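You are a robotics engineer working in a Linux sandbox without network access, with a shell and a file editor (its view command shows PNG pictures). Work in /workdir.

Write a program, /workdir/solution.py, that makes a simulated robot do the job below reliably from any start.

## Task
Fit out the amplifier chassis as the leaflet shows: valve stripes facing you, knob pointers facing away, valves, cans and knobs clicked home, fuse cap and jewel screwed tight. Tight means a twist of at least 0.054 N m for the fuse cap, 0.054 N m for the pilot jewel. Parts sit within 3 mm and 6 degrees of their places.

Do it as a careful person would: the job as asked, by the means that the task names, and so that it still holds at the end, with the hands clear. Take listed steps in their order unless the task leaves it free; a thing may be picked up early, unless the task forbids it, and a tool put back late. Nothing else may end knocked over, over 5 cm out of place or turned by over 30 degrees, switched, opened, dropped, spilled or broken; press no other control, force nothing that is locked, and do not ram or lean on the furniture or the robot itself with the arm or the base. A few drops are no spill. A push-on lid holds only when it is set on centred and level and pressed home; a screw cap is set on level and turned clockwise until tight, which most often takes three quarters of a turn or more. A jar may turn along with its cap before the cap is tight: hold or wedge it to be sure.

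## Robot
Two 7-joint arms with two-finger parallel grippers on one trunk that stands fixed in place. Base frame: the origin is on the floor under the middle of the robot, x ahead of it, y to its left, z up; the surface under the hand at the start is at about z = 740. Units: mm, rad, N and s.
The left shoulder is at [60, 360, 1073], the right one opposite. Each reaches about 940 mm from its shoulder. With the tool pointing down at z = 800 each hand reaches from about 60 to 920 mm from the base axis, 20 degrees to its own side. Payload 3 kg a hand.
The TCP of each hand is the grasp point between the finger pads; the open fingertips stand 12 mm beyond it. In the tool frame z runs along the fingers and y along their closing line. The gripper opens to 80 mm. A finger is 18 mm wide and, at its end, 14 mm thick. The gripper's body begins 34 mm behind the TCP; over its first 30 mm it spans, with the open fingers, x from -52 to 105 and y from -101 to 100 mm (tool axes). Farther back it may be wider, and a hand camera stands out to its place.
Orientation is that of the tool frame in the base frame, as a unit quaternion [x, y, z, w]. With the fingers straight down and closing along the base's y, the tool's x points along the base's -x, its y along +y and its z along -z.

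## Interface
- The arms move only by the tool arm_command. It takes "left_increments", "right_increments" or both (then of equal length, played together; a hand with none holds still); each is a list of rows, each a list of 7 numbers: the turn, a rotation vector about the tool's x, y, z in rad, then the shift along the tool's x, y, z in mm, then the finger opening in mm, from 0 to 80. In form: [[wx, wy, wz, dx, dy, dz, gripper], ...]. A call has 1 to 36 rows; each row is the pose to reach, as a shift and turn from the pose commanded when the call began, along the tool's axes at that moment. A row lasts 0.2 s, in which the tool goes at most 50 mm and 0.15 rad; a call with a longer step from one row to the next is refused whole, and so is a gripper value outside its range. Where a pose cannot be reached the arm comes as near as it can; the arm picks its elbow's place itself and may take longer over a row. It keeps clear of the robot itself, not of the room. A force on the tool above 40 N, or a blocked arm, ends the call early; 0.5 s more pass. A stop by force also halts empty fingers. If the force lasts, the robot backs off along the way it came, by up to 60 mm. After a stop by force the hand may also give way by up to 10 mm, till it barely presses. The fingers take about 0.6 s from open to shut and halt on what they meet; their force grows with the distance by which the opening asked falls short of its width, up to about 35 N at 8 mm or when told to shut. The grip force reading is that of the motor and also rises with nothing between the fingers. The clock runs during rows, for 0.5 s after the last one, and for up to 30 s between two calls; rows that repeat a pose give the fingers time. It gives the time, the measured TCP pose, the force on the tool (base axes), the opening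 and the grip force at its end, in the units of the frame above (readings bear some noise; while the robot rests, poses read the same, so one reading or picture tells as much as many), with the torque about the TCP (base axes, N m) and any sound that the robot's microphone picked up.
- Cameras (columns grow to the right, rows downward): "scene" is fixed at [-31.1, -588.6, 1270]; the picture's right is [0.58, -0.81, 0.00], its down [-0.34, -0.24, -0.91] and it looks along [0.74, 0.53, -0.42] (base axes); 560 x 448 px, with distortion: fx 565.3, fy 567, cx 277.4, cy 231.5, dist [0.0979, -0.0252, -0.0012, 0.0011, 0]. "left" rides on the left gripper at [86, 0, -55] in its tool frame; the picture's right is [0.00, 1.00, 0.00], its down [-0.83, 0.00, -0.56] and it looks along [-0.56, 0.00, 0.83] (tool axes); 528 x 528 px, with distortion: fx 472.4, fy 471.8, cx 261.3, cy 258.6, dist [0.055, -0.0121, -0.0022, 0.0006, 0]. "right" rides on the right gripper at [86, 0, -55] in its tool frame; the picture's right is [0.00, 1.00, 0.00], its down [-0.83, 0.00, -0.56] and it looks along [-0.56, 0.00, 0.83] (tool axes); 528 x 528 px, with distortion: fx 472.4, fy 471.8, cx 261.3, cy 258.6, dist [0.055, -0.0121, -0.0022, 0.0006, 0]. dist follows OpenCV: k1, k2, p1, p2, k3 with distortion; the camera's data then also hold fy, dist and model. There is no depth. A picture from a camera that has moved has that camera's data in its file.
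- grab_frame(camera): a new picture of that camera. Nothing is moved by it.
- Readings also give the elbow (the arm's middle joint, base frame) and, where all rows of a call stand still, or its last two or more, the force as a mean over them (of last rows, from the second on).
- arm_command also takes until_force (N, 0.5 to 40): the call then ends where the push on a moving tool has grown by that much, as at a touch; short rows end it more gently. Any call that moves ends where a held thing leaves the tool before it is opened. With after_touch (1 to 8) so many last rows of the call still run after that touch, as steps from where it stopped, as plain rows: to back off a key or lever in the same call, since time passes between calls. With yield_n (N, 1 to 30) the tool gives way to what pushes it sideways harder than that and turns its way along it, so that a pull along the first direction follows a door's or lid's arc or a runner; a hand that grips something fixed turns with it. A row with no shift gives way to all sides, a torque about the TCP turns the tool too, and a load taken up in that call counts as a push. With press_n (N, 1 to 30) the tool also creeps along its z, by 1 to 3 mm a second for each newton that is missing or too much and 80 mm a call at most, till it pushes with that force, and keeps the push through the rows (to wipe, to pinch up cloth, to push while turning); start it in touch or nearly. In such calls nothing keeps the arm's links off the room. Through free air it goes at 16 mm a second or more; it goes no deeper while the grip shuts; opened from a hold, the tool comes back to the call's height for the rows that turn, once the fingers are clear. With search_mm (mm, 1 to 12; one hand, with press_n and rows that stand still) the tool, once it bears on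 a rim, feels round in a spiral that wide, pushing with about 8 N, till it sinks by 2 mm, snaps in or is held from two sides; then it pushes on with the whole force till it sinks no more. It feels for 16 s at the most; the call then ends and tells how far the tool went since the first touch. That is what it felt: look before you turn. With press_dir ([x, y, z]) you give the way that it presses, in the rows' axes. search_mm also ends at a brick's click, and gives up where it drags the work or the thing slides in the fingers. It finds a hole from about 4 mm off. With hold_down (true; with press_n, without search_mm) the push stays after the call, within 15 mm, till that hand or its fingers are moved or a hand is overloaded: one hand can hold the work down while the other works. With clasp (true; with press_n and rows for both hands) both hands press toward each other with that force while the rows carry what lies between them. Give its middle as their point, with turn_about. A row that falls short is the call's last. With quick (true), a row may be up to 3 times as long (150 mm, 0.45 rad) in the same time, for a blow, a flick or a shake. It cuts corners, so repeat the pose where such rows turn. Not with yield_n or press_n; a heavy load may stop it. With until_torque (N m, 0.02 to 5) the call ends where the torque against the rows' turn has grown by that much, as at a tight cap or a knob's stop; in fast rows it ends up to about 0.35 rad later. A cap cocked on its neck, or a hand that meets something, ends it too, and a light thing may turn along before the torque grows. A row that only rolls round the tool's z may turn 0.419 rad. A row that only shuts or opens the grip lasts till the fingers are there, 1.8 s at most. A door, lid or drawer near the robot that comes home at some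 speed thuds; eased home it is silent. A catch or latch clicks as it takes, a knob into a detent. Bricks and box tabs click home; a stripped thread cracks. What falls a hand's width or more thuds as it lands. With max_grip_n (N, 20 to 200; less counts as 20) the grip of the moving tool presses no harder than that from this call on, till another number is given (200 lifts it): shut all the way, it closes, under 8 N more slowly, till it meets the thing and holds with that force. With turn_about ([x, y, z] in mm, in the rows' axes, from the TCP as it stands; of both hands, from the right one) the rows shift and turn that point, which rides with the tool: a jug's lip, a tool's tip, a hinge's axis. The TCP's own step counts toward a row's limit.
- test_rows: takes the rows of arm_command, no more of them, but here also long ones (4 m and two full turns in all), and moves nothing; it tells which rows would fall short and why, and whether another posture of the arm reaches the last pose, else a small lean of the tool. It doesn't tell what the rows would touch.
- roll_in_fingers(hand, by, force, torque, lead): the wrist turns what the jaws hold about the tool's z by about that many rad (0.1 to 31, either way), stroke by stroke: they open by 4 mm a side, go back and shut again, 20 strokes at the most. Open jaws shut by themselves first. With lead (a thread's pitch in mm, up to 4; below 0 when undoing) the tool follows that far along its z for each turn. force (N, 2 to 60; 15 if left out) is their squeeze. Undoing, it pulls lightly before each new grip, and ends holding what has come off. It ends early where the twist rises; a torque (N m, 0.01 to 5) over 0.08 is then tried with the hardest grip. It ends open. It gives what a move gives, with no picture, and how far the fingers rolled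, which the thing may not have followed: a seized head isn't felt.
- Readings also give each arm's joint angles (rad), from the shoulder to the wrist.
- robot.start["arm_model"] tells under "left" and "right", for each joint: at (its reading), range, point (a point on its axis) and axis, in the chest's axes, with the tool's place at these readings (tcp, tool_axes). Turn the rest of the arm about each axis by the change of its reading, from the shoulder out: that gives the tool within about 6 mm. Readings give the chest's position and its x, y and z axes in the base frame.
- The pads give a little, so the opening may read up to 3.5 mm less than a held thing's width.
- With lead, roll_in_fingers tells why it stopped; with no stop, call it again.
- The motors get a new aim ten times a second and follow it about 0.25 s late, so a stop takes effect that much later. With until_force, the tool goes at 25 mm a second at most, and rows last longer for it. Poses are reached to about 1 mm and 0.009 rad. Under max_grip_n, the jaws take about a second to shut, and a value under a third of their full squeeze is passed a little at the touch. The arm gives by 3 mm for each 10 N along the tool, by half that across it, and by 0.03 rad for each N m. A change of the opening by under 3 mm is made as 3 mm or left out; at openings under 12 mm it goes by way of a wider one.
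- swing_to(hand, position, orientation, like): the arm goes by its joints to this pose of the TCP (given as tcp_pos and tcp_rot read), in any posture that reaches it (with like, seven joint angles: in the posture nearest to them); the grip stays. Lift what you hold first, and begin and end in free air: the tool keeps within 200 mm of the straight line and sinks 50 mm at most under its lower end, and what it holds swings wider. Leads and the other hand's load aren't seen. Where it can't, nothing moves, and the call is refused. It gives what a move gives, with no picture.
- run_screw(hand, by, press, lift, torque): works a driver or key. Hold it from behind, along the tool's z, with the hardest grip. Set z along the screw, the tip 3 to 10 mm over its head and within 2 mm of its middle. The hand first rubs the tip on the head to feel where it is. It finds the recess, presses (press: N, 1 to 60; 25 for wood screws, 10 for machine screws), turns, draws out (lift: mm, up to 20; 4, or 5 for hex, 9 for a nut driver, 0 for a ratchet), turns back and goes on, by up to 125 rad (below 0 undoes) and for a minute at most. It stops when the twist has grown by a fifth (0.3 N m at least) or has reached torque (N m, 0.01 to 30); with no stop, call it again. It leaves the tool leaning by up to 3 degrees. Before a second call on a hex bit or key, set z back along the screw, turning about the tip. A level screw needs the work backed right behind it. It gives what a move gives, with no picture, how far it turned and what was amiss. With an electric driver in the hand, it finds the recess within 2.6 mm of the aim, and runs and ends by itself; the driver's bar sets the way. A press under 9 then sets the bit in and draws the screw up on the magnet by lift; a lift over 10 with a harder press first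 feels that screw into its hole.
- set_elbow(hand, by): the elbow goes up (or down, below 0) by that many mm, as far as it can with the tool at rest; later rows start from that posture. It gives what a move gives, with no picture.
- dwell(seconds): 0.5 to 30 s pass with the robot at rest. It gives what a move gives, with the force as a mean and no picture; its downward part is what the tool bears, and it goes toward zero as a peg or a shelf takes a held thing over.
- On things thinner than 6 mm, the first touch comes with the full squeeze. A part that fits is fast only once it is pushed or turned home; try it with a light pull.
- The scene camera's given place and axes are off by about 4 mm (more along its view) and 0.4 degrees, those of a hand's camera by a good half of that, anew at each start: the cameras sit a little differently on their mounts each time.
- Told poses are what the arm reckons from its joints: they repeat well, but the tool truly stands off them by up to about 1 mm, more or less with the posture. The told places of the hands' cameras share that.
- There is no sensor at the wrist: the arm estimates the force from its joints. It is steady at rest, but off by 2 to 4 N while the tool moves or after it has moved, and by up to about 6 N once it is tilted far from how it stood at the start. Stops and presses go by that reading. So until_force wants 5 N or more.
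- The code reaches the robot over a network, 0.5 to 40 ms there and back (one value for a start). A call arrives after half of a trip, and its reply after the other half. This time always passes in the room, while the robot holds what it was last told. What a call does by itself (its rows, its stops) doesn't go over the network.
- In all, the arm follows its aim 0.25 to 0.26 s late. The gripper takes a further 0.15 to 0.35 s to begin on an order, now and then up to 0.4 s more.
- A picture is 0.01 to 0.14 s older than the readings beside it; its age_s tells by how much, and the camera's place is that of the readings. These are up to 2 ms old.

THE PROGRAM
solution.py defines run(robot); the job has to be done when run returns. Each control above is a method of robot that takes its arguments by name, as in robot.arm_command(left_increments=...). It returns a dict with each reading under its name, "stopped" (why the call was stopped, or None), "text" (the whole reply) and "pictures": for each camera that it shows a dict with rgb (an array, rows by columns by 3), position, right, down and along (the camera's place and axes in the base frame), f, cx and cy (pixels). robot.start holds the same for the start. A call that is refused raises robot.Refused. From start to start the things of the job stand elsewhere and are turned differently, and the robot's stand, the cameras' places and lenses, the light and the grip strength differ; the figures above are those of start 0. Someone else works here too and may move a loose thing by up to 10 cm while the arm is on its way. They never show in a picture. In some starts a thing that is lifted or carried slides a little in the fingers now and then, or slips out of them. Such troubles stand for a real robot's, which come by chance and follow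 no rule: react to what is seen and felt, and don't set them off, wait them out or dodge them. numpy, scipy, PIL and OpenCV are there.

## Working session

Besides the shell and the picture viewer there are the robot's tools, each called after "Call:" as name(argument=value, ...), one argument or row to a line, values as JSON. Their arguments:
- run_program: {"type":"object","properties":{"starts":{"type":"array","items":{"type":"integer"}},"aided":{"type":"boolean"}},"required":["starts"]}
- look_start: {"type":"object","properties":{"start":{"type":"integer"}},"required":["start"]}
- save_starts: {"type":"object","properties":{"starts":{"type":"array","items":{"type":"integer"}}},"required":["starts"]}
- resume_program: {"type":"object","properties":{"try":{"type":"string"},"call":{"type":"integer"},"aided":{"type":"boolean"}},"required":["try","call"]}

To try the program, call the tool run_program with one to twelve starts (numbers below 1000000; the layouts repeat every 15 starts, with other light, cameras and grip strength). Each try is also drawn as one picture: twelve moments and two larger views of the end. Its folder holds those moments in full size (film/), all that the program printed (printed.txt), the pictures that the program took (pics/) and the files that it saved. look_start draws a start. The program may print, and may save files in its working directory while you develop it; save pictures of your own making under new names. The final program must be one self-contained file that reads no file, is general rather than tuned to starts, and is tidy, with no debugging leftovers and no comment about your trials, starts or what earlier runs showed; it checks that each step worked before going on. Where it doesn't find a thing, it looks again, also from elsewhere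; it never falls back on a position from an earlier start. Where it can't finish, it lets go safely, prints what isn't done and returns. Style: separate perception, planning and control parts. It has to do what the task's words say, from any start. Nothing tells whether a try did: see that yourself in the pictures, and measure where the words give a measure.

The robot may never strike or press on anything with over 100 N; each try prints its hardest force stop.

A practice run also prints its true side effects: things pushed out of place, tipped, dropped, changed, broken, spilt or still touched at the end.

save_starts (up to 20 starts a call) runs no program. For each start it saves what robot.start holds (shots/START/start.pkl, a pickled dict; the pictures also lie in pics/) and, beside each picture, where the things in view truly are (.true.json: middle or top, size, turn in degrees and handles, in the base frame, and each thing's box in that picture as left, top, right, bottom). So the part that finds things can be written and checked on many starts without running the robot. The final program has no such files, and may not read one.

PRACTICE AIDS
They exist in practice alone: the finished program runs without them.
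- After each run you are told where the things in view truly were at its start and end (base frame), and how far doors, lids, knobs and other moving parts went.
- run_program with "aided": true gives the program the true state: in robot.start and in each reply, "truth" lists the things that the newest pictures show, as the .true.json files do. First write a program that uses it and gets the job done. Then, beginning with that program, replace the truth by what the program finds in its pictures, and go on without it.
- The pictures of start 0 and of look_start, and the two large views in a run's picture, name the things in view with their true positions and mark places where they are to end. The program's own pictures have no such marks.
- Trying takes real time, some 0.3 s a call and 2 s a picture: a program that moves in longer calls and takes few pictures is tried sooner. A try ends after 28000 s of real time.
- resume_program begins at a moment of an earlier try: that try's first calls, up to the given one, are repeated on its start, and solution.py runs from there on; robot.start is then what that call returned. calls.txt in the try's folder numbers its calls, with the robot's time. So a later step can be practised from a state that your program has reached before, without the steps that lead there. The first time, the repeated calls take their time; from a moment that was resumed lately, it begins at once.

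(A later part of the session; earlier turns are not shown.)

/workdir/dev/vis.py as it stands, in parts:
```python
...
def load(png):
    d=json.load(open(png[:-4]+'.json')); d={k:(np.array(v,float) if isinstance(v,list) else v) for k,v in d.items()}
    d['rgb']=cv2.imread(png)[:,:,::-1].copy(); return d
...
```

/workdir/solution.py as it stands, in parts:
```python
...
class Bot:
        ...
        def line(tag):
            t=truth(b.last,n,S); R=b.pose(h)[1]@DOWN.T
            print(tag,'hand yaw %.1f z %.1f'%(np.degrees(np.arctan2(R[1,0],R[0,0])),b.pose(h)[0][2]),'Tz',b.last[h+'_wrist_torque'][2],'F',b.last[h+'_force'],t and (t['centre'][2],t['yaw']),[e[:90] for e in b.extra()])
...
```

View /workdir/tmp/m.png

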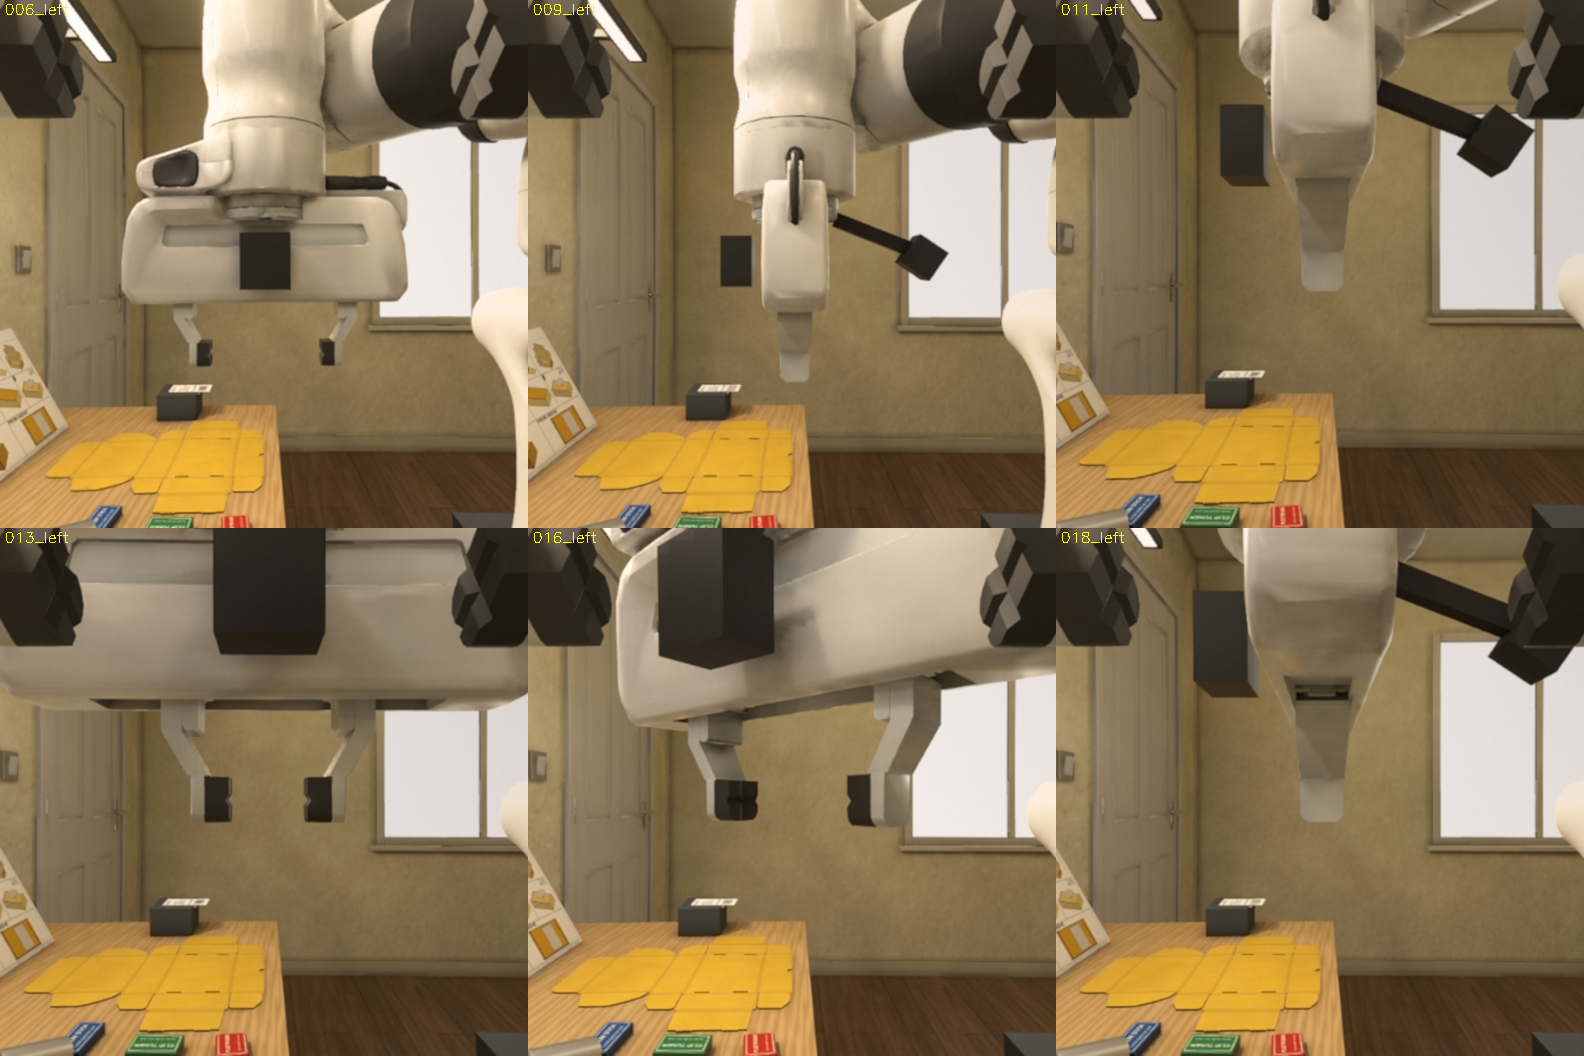

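```bash
mkdir -p /workdir/dev/src && cd /workdir && df -h . | tail -1
cat > dev/src/00_head.py <<'E'
"""Fits out the valve amplifier chassis in the order of its leaflet.

The hand cameras are calibrated on the chassis, the loose parts are found by
fitting their shapes to the pictures, and each part is brought into a grip from
above (by passing it from hand to hand, or by standing it up) before it is
pressed or screwed home.  Lengths are in mm, angles in degrees unless they are
joint angles, and a pose is a 4 x 4 matrix; most functions also take stacks.
"""
import itertools
from dataclasses import dataclass, field

import cv2
import numpy as np
from scipy import ndimage
from scipy.optimize import least_squares
from scipy.spatial.transform import Rotation

E
cat > dev/src/10_geometry.py <<'E'

# =============================================================================
# Geometry
# =============================================================================

X, Y, Z = np.eye(3)


def length(vectors):
    return np.linalg.norm(vectors, axis=-1)


def unit(vectors):
    vectors = np.asarray(vectors, float)
    return vectors / np.maximum(length(vectors), 1e-9)[..., None]


def wrap(degrees):
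    return (degrees + 180) % 360 - 180


def angle_between(a, b):
    return np.degrees(np.arccos(np.clip(np.sum(unit(a) * unit(b), -1), -1, 1)))


def grid(*values):
    """Every combination of the values, as one flat array for each argument."""
    return [g.ravel().astype(float) for g in np.meshgrid(*values, indexing="ij")]


def rotation(vectors):
    """Rotation matrices of rotation vectors (rad)."""
    vectors = np.array(vectors, float)
    return Rotation.from_rotvec(vectors.reshape(-1, 3)).as_matrix().reshape(vectors.shape + (3,))


def rotation_vector(poses):
    """Rotation vectors (rad) of poses or rotation matrices."""
    matrices = np.array(poses[..., :3, :3])
    return Rotation.from_matrix(matrices.reshape(-1, 3, 3)).as_rotvec().reshape(matrices.shape[:-1])


def frame(axes, origin):
    axes, origin = np.asarray(axes, float), np.asarray(origin, float)
    pose = np.zeros(np.broadcast_shapes(axes.shape[:-2], origin.shape[:-1]) + (4, 4))
    pose[..., :3, :3], pose[..., :3, 3], pose[..., 3, 3] = axes, origin, 1
    return pose


def frame_along(z_axis, x_hint, origin):
    """The pose with this z axis whose x axis is nearest to the hint."""
    z_axis, x_hint = np.broadcast_arrays(unit(z_axis), x_hint)
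    y_axis = unit(np.cross(z_axis, x_hint + np.array([1e-6, 2e-6, 0])))
    return frame(np.stack([np.cross(y_axis, z_axis), y_axis, z_axis], -1), origin)


def shift(x=0.0, y=0.0, z=0.0):
    return frame(np.eye(3), np.stack(np.broadcast_arrays(x, y, z), -1))


def turn(axis, degrees):
    return frame(rotation(np.radians(degrees)[..., None] * axis), np.zeros(3))


def nudge(six):
    """The pose of a shift (first three numbers) and a turn (last three, degrees)."""
    six = np.asarray(six, float)
    return frame(rotation(np.radians(six[..., 3:])), six[..., :3])


def inverse(pose):
    axes = np.swapaxes(pose[..., :3, :3], -1, -2)
    return frame(axes, -(axes @ pose[..., :3, 3:])[..., 0])


def apply(pose, points):
    """Points (n x 3, or a single one) carried by a pose or by each of a stack."""
    points = np.asarray(points)
    if points.ndim == 1:
        return pose[..., :3, :3] @ points + pose[..., :3, 3]
    return points @ np.swapaxes(pose[..., :3, :3], -1, -2) + pose[..., None, :3, 3]


def origin(pose):
    return pose[..., :3, 3]


def axis(pose):
    return pose[..., :3, 2]


def heading(pose):
    return np.degrees(np.arctan2(pose[..., 1, 0], pose[..., 0, 0]))


def gap(a, b):
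    """How far two poses lie apart: distance and angle."""
    step = inverse(a) @ b
    return length(origin(step)), np.degrees(length(rotation_vector(step)))


def blend(a, b, fractions):
    """Poses on the straight way from a to b."""
    step, fractions = inverse(a) @ b, np.asarray(fractions)[..., None]
    return a @ frame(rotation(fractions * rotation_vector(step)), fractions * origin(step))


class Solid:
    """A box, or a cylinder along its z axis, given by the pose of its middle and its half sizes."""

    def __init__(self, pose, half, cylinder=False):
        self.pose, self.half, self.cylinder = pose, np.array(half, float), cylinder
        self.back = inverse(pose)

    @classmethod
    def box(cls, low, high):
        low, high = np.array(low, float), np.array(high, float)
        return cls(shift(*(low + high) / 2), abs(high - low) / 2)

    @classmethod
    def rod(cls, radius, bottom, top, x=0.0, y=0.0):
        return cls(shift(x, y, (bottom + top) / 2), (radius, radius, (top - bottom) / 2), True)

    def at(self, pose):
        return Solid(pose @ self.pose, self.half, self.cylinder)

    def distance(self, points):
        """Signed distance of points from the surface."""
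        local = abs(points @ self.back[:3, :3].T + self.back[:3, 3])
        if self.cylinder:
            over = [np.hypot(local[..., 0], local[..., 1]) - self.half[0], local[..., 2] - self.half[2]]
        else:
            over = [local[..., i] - self.half[i] for i in range(3)]
        return np.sqrt(sum(np.maximum(o, 0) ** 2 for o in over)) + np.minimum(np.maximum.reduce(over), 0)

    def blocks(self, eye, points):
        """Which points the solid hides from an eye."""
        start = apply(self.back, eye)
        way = points @ self.back[:3, :3].T + self.back[:3, 3] - start + 1e-9
        enter, leave = np.zeros(way.shape[:-1]), np.ones(way.shape[:-1])
        for i in (2,) if self.cylinder else (0, 1, 2):
            a, b = (-self.half[i] - start[i]) / way[..., i], (self.half[i] - start[i]) / way[..., i]
            enter, leave = np.maximum(enter, np.minimum(a, b)), np.minimum(leave, np.maximum(a, b))
        if self.cylinder:
            square = np.sum(way[..., :2] ** 2, -1)
            middle = -(way[..., :2] @ start[:2]) / square
            root = np.sqrt(np.maximum(middle ** 2 - (start[:2] @ start[:2] - self.half[0] ** 2) / square, 0))
            enter, leave = np.maximum(enter, middle - root), np.minimum(leave, middle + root)
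        return enter < leave

    def surface(self, spacing):
        """Points spread over the surface."""
        ticks = [np.linspace(-h, h, int(np.ceil(2 * h / spacing)) + 1) for h in self.half]
        if self.cylinder:
            count = max(int(2 * np.pi * self.half[0] / spacing), 8)
            angles, heights = grid(np.arange(count) * 2 * np.pi / count, ticks[2])
            points = np.c_[self.half[0] * np.cos(angles), self.half[0] * np.sin(angles), heights]
            points = np.r_[points, [Z * self.half[2], -Z * self.half[2]]]
        else:
            points = np.stack(grid(*ticks), -1)
            points = points[np.any(abs(points) > self.half - 1e-6, axis=1)]
        return apply(self.pose, points)

E
cat > dev/src/20_model.py <<'E'

# =============================================================================
# The hand, the chassis and the parts
# =============================================================================

PAD_MIDDLE = 3.0        # along the tool's z, from the TCP
WIDE_OPEN = 80.0
FLIP = turn(X, 180)
CAMERA = frame_along((-0.562, 0, 0.827), Y, (86, 0, -55))
HAND_BODY = [
    Solid.box((-20, -102, -105), (20, 102, -34)),
    Solid.box((-52, -16, -76), (-30, 16, -40)),
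    Solid(shift(93, 0, -63) @ turn(Y, -34), (13, 13, 13)),
    Solid(shift(53, 0, -79) @ turn(Y, -23), (32, 5, 5)),
    Solid.box((-24, -96, -150), (24, 96, -105)),
    Solid.rod(45, -260, -112),
]
HAND_POINTS = np.concatenate([s.surface(12 if i < 4 else 30) for i, s in enumerate(HAND_BODY)])


def fingers(opening):
    """The solids of both fingers, in the tool frame."""
    half = opening / 2
    steps = ((9, 0, 15, -7, 12), (10, 8, 21, -17, -7), (11, 6, 27, -34, -17))
    return [Solid.box((-x, side * (half + inner), top), (x, side * (half + outer), tip))
            for side in (-1, 1) for x, inner, outer, top, tip in steps]


# The chassis frame has its origin in the middle of the deck; x points away from the user, y to the left.
MAT_LEVEL, TABLE_LEVEL = -53.0, -65.0
TABLE_HEIGHT = 740.0
SOCKET_TOP = 14.0
POWER_SOCKETS = [(62, 84), (62, 28), (62, -28), (62, -84)]
PREAMP_SOCKETS = [(-10, 140), (-10, 60)]
RECTIFIER_SOCKET = (-10, -56)
SOCKETS = POWER_SOCKETS + PREAMP_SOCKETS + [RECTIFIER_SOCKET]
SHAFTS = [(-72, 154), (-72, 96), (-72, 38), (-72, -20)]
FUSE_HOLDER, LAMP = (-10, -150), (-72, -150)
CHASSIS = [
    Solid.box((-102, -196, MAT_LEVEL), (100, 196, 0)),
    Solid.box((24, 120, 0), (100, 192, 66)),
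    Solid.box((24, -192, 0), (100, -120, 66)),
]
LEAFLET = Solid(shift(215, 0, 80) @ turn(Y, 27), (12, 200, 160))

E
cat > dev/src/40_planning.py <<'E'

# =============================================================================
# Planning
# =============================================================================

class Chain:
    """Kinematics of one arm."""

    MARGIN = np.array([0.15, 0.15, 0.15, 0.05, 0.15, 0.12, 0.10])
    STRAIGHT_ELBOW = 0.52

    def __init__(self, model, chest):
        self.home = np.array(model["at"], float)
        self.low, self.high = np.array(model["range"], float).T + [self.MARGIN, -self.MARGIN]
        self.low[3] = self.STRAIGHT_ELBOW
        self.points = apply(chest, np.array(model["point"], float))
        self.axes = unit(np.array(model["axis"], float) @ chest[:3, :3].T)
        self.tool = chest @ frame(rotation(rotation_vector(np.array(model["tool_axes"], float).T)), model["tcp"])

    def forward(self, joints):
        """Tool poses, and a point on and the direction of each joint axis, for rows of joint angles."""
        carried, points, axes = np.eye(4)[None].repeat(len(joints), 0), [], []
        for point, direction, angle in zip(self.points, self.axes, (joints - self.home).T):
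            points.append(apply(carried, point))
            axes.append(carried[:, :3, :3] @ direction)
            turned = rotation(angle[:, None] * direction)
            carried = carried @ frame(turned, point - turned @ point)
        return carried @ self.tool, np.stack(points, 1), np.stack(axes, 1)

    def solve(self, goals, seed, steps=24, rewind=True):
        """Joint angles for tool poses, and which of them are in reach.

        With rewind the wrist may be unwound by a whole turn to stay in its range."""
        joints = np.broadcast_to(seed, (len(goals), 7)).copy()
        for step in range(steps + 1):
            tools, points, axes = self.forward(joints)
            error = np.c_[(origin(goals) - origin(tools)) / 300, rotation_vector(goals @ inverse(tools))]
            if step == steps:
                break
            jacobian = np.concatenate([np.cross(axes, origin(tools)[:, None] - points) / 300, axes], 2)
            span = (2 * joints - self.low - self.high) / (self.high - self.low)
            relax = -0.3 * span ** 5 * [1, 1, 1, 0, 1, 1, 0] - 0.15 * joints * [0, 0, 1, 0, 0, 0, 0]
            relax *= step < steps - 4
            rest = error - np.einsum("nji,nj->ni", jacobian, relax)
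            normal = np.einsum("nji,njk->nik", jacobian, jacobian) + 1e-3 * np.eye(6)
            move = relax + (jacobian @ np.linalg.solve(normal, rest[..., None]))[..., 0]
            joints += move / np.maximum(abs(move).max(1, keepdims=True) / 0.5, 1)
            joints[:, :6] = np.clip(joints[:, :6], self.low[:6], self.high[:6])
        if rewind:
            middle = (self.low[6] + self.high[6]) / 2
            joints[:, 6] = middle + np.radians(wrap(np.degrees(joints[:, 6] - middle)))
        reached = (length(error[:, :3]) < 0.3 / 300) & (length(error[:, 3:]) < 0.004)
        return joints, reached & (joints[:, 6] > self.low[6]) & (joints[:, 6] < self.high[6])

    def strain(self, joints):
        """A cost that grows as joints come near their limits."""
        return np.sum(((2 * joints - self.low - self.high) / (self.high - self.low)) ** 8, -1)

    def links(self, joints):
        """Centres of spheres of LINK_RADIUS that cover the wrist and the forearm."""
        points = self.forward(joints)[1]
        fractions = np.linspace(0, 1, 6)[:, None]
        return points[:, None, 5] + fractions * (points[:, None, 3] - points[:, None, 5])


LINK_RADIUS = 68.0


def hand_points(opening):
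    return np.concatenate([HAND_POINTS] + [s.surface(7) for s in fingers(opening)])


def clearance(poses, points, solids, reach=40.0):
    """For each pose, the least distance (up to reach) of the points that it carries from the solids."""
    return cloud_clearance(apply(poses, points), solids, reach)


def cloud_clearance(clouds, solids, reach=40.0):
    least = np.full(len(clouds), reach)
    if not len(clouds):
        return least
    low, high = clouds.min(1), clouds.max(1)
    for solid in solids:
        extent = abs(solid.pose[:3, :3]) @ solid.half + reach
        near = np.all((low < origin(solid.pose) + extent) & (high > origin(solid.pose) - extent), axis=1)
        if near.any():
            least[near] = np.minimum(least[near], solid.distance(clouds[near]).min(1))
    return least


def travel_paths(chain, start, joints, goal, goal_joints):
    """Ways from start to goal, the shortest first, each as closely spaced poses and joint guesses."""
    direct = max(abs(goal_joints - joints).max() / 0.08, gap(start, goal)[0] / 15, 1)
    fractions = np.linspace(0, 1, int(np.ceil(direct)) + 1)
    guesses = joints + fractions[:, None] * (goal_joints - joints)
    swung = chain.forward(guesses)[0]
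    swung = swung @ blend(inverse(swung[0]) @ start, inverse(swung[-1]) @ goal, fractions)
    straight = frame(swung[:, :3, :3], origin(blend(start, goal, fractions)))
    yield straight, guesses
    yield swung, guesses
    top = max(origin(start)[2], origin(goal)[2])
    for rise, back in ((0, 0), (40, 0), (90, 0), (40, 70), (150, 0), (100, 120), (220, 60)):
        for middle in (straight, swung):
            raised = shift(-back, 0, np.maximum(top + rise - origin(middle)[:, 2], 0)) @ middle
            up = blend(start, raised[0], np.linspace(0, 1, int(gap(start, raised[0])[0] / 15) + 2)[:-1])
            down = blend(raised[-1], goal, np.linspace(0, 1, int(gap(goal, raised[-1])[0] / 15) + 2)[1:])
            yield np.r_[up, raised, down], np.r_[[joints] * len(up), guesses, [goal_joints] * len(down)]


def paced(path, speed, turn_speed):
    """The poses of a path after its first, respaced to one for each row of a command."""
    distances, angles = gap(path[:-1], path[1:])
    clock = np.r_[0, np.cumsum(np.maximum(np.maximum(distances / speed, angles / turn_speed), 1e-6))]
    ticks = np.linspace(0, clock[-1], int(np.ceil(clock[-1])) + 1)[1:]
    index = np.clip(np.searchsorted(clock, ticks) - 1, 0, len(path) - 2)
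    return blend(path[index], path[index + 1], (ticks - clock[index]) / np.diff(clock)[index])


def camera_poses(target, distances, tilts, azimuths, rolls, mount):
    """Tool poses whose camera looks at a target, leaning from the vertical towards the azimuths."""
    distance, tilt, azimuth, roll = grid(distances, tilts, azimuths, rolls)
    lean = turn(Z, azimuth) @ turn(Y, tilt) @ turn(Z, roll - azimuth)
    looking_down = frame_along(-Z, Y, np.zeros(3))
    return shift(*target) @ lean @ shift(z=distance) @ looking_down @ inverse(mount)

E
cat > dev/src/50_control.py <<'E'

# =============================================================================
# Control
# =============================================================================

class Trouble(Exception):
    """A step did not work out."""


class Arm:
    """One arm with its gripper and camera."""

    MOST_ROWS = 36

    def __init__(self, robot, side):
        self.robot, self.side, self.reading = robot, side, robot.start
        chest = frame(np.array(self.reading["chest axes"], float).T, self.reading["chest position"])
        self.chain = Chain(self.reading["arm_model"][side], chest)
        self.aim, self.jaws = self.pose, WIDE_OPEN
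        self.mount = CAMERA
        self.sounds = []

    def read(self, name):
        return np.array(self.reading[f"{self.side}_{name}"], float)

    @property
    def pose(self):
        return frame(Rotation.from_quat(self.read("tcp_rot")).as_matrix(), self.read("tcp_pos"))

    @property
    def joints(self):
        return self.read("joint angles")

    @property
    def opening(self):
        return float(self.read("opening"))

    def rows(self, poses):
        steps = inverse(self.aim) @ poses
        return np.c_[rotation_vector(steps), origin(steps), np.full(len(poses), self.jaws)].tolist()

    def command(self, poses, **options):
        """Sends one row for each pose; tells whether all of them ran."""
        for first in range(0, len(poses), self.MOST_ROWS):
            chunk = poses[first:first + self.MOST_ROWS]
            self.reading = self.robot.arm_command(**{f"{self.side}_increments": self.rows(chunk)}, **options)
            self.sounds += [line for line in self.reading["text"].splitlines() if line.startswith("heard")]
            self.aim = chunk[-1]
            distance, angle = gap(self.aim, self.pose)
            if self.reading["stopped"] or distance > 12 or angle > 4:
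                self.aim = self.pose
                return False
        return True

    def follow(self, path, speed=42.0, turn_speed=7.5, **options):
        return self.command(paced(path, speed, turn_speed), **options)

    def move(self, goal, speed=42.0, turn_speed=7.5, **options):
        return self.follow(np.array([self.aim, goal]), speed, turn_speed, **options)

    def set_jaws(self, opening, **options):
        self.jaws = float(opening)
        self.command(self.aim[None], **options)

    def picture(self):
        return self.robot.grab_frame(camera=self.side)["pictures"][self.side]

E
cat > dev/debug.py <<'E'

# ---------------------------------------------------------------- development only
import builtins as _b, pickle as _pk, time as _time, traceback as _tb
np.set_printoptions(precision=1,suppress=True,linewidth=200)
_logf=None
def print(*a,**k):
    global _logf
    if _logf is None: _logf=open('log.txt','w')
    _b.print('[%d %.0f]'%(_Rec.n,_Rec.clock),*a,**k,file=_logf,flush=True)
class _Rec:
    n=0; clock=0; truth=None
    def __init__(s,r):
        s._r=r; s.start=r.start; s.Refused=r.Refused; s.f=open('rec.pkl','wb'); s._put('start',{},r.start)
    def _put(s,name,kw,r):
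        d={k:v for k,v in r.items() if k!='pictures'}
        d['pictures']={c:{k:v for k,v in p.items() if k!='rgb'} for c,p in (r.get('pictures') or {}).items()}
        _pk.dump((name,kw,d),s.f); s.f.flush()
        if r.get('truth'): _Rec.truth=r['truth']
        _Rec.clock=r.get('clock',_Rec.clock)
    def __getattr__(s,name):
        def call(**kw):
            try: r=getattr(s._r,name)(**kw)
            except s._r.Refused as e:
                print('REFUSED',name,e); _pk.dump((name,kw,{'refused':str(e)}),s.f); raise
            _Rec.n+=1; s._put(name,kw,r)
            ex=[l for l in r['text'].split('\n') if l and not l.startswith(('left_','right_','chest','clock','left joints','right joints','taken','every row'))]
            if ex: print('   >>',name,[e[:160] for e in ex])
            return r
        return call
_run=run
def run(robot):
    t=_time.time()
    try: _run(_Rec(robot))
    except Exception:
        print(_tb.format_exc()); _b.print(_tb.format_exc()[-600:])
    print('real %.0f cpu %.0f'%(_time.time()-t,_time.process_time()))
E
cat > dev/build.py <<'E'
import sys,glob
# build.py [final | extra files...]  -> solution.py ; always writes dev/lib.py (importable)
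src=''.join(open(f).read() for f in sorted(glob.glob('/workdir/dev/src/*.py')))
open('/workdir/dev/lib.py','w').write(src)
a=sys.argv[1:]
if a==['lib']: sys.exit()
if a!=['final']:
    src+=''.join('\n'+open(f).read() for f in a)+open('/workdir/dev/debug.py').read()
open('/workdir/solution.py','w').write(src.rstrip()+'\n')
compile(src,'s','exec'); print(len(src.splitlines()),'lines')
E
cat > dev/exp1.py <<'E'
def go(arm,goals,solids,costs=0):
    q,ok=arm.chain.solve(goals,arm.joints)
    cost=abs(q-arm.joints).max(1)*0.5+arm.chain.strain(q)+costs+1e3*~ok
    cost+=1e3*(clearance(goals,hand_points(80),solids)<15)
    for i in np.argsort(cost)[:5]:
        if cost[i]>500: break
        for path,guess in travel_paths(arm.chain,arm.aim,arm.joints,goals[i],q[i]):
            qq,good=arm.chain.solve(path,guess,12,False)
            if good[1:].all() and clearance(path,hand_points(80),solids).min()>10:
                r=arm.follow(path)
                print(arm.side,'ok' if r else 'SHORT',origin(arm.pose),np.round(gap(arm.aim,arm.pose),2),'q',np.round(q[i],2).tolist(),'dq',np.round(arm.joints-q[i],2).tolist())
                return r
    print('no way'); return False
def run(robot):
    A={s:Arm(robot,s) for s in ('left','right')}
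    t=[t for t in robot.start['truth'] if t['name']=='amplifier chassis'][0]
    C=shift(t['centre'][0]+2,t['centre'][1],805)@turn(Z,t['yaw']+90)
    solids=[s.at(C) for s in CHASSIS+[LEAFLET]]+[Solid.box((0,-2000,0),(2000,2000,860))]
    park={'left':shift(380,560,1050)@turn(Y,180),'right':shift(380,-480,1050)@turn(Y,180)}
    go(A['left'],park['left'][None],solids)
    for side,sg in (('right',-1),('left',1)):
        a=A[side]
        if side=='right':
            if go(a,camera_poses((610,60,805),[450],[20],[180,210],[0],CAMERA),solids): a.picture()
        for tilt,az,roll in ((34,180,0),(34,180+50,50),(34,180-50,-50),(8,180,0),(25,180-sg*90,-sg*90),(12,180-sg*20,180),(48,180-sg*20,-sg*20)):
            g=camera_poses(apply(C,np.array([30.,20,14])),[270],[tilt],[az],[roll],CAMERA)
            g=np.concatenate([turn(Z,0)@g,camera_poses(apply(C,np.array([30.,20,14])),[290],[tilt+10],[az-sg*15],[roll-sg*15],CAMERA)])
            if go(a,g,solids,np.array([0,5])): a.picture()
        pts={'right':[(-160,-90),(-110,-310),(0,-340),(110,-310)],'left':[(-160,110),(-110,350),(10,380),(120,320)]}[side]
        for x,y in pts:
            g=camera_poses(apply(C,np.array([x,y,MAT_LEVEL])),[370],[0],[0],np.arange(0,360,30),CAMERA)
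            if go(a,g,solids): a.picture()
        T=[t for t in _Rec.truth if 'chassis' not in t['name']]
        for t in T[:3]:
            g=shift(*t['centre'])@shift(z=70)@turn(Z,np.array([0,-30,30]))@turn(Y,180)
            if go(a,g,solids[:-1],np.array([0,1,1])): a.picture()
        go(a,park[side][None],solids[:-1])
E
python3 dev/build.py dev/exp1.py && cd dev && python3 -c "
from lib import *
import pickle,time
np.set_printoptions(precision=2,suppress=True,linewidth=200)
class R: start=pickle.load(open('../shots/0/start.pkl','rb'))
a=Arm(R,'left')
print(gap(a.chain.forward(a.joints[None])[0][0],a.pose), len(hand_points(40)))
g=shift(np.arange(700,900,10.),360,800)@turn(Y,180)
t=time.time();q,ok=a.chain.solve(g,a.joints);print(time.time()-t,ok,q[::4])
g=camera_poses((650,0,819),[270],[34],[180],[0],CAMERA);print(g)
"
```

```text
/dev/vda        252G  1.9G   80G   3% /
491 lines
(np.float64(0.5792662127772863), np.float64(0.09060405976224217)) 956
0.02212977409362793 [ True  True  True  True  True  True  True  True  True  True  True  True  True  True  True  True  True False False False] [[-0.    0.67  0.01  1.85 -0.01  0.63  0.  ]
 [-0.    0.77  0.01  1.66 -0.01  0.71  0.  ]
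 [-0.    0.88  0.01  1.45 -0.01  0.81  0.  ]
 [-0.    1.03  0.01  1.17 -0.01  0.94  0.  ]
 [-0.    1.29  0.    0.68 -0.    1.17  0.  ]]
[[[ -1.     0.    -0.   584.83]
  [  0.     1.     0.    -0.  ]
  [  0.     0.    -1.   987.54]
  [  0.     0.     0.     1.  ]]]
```

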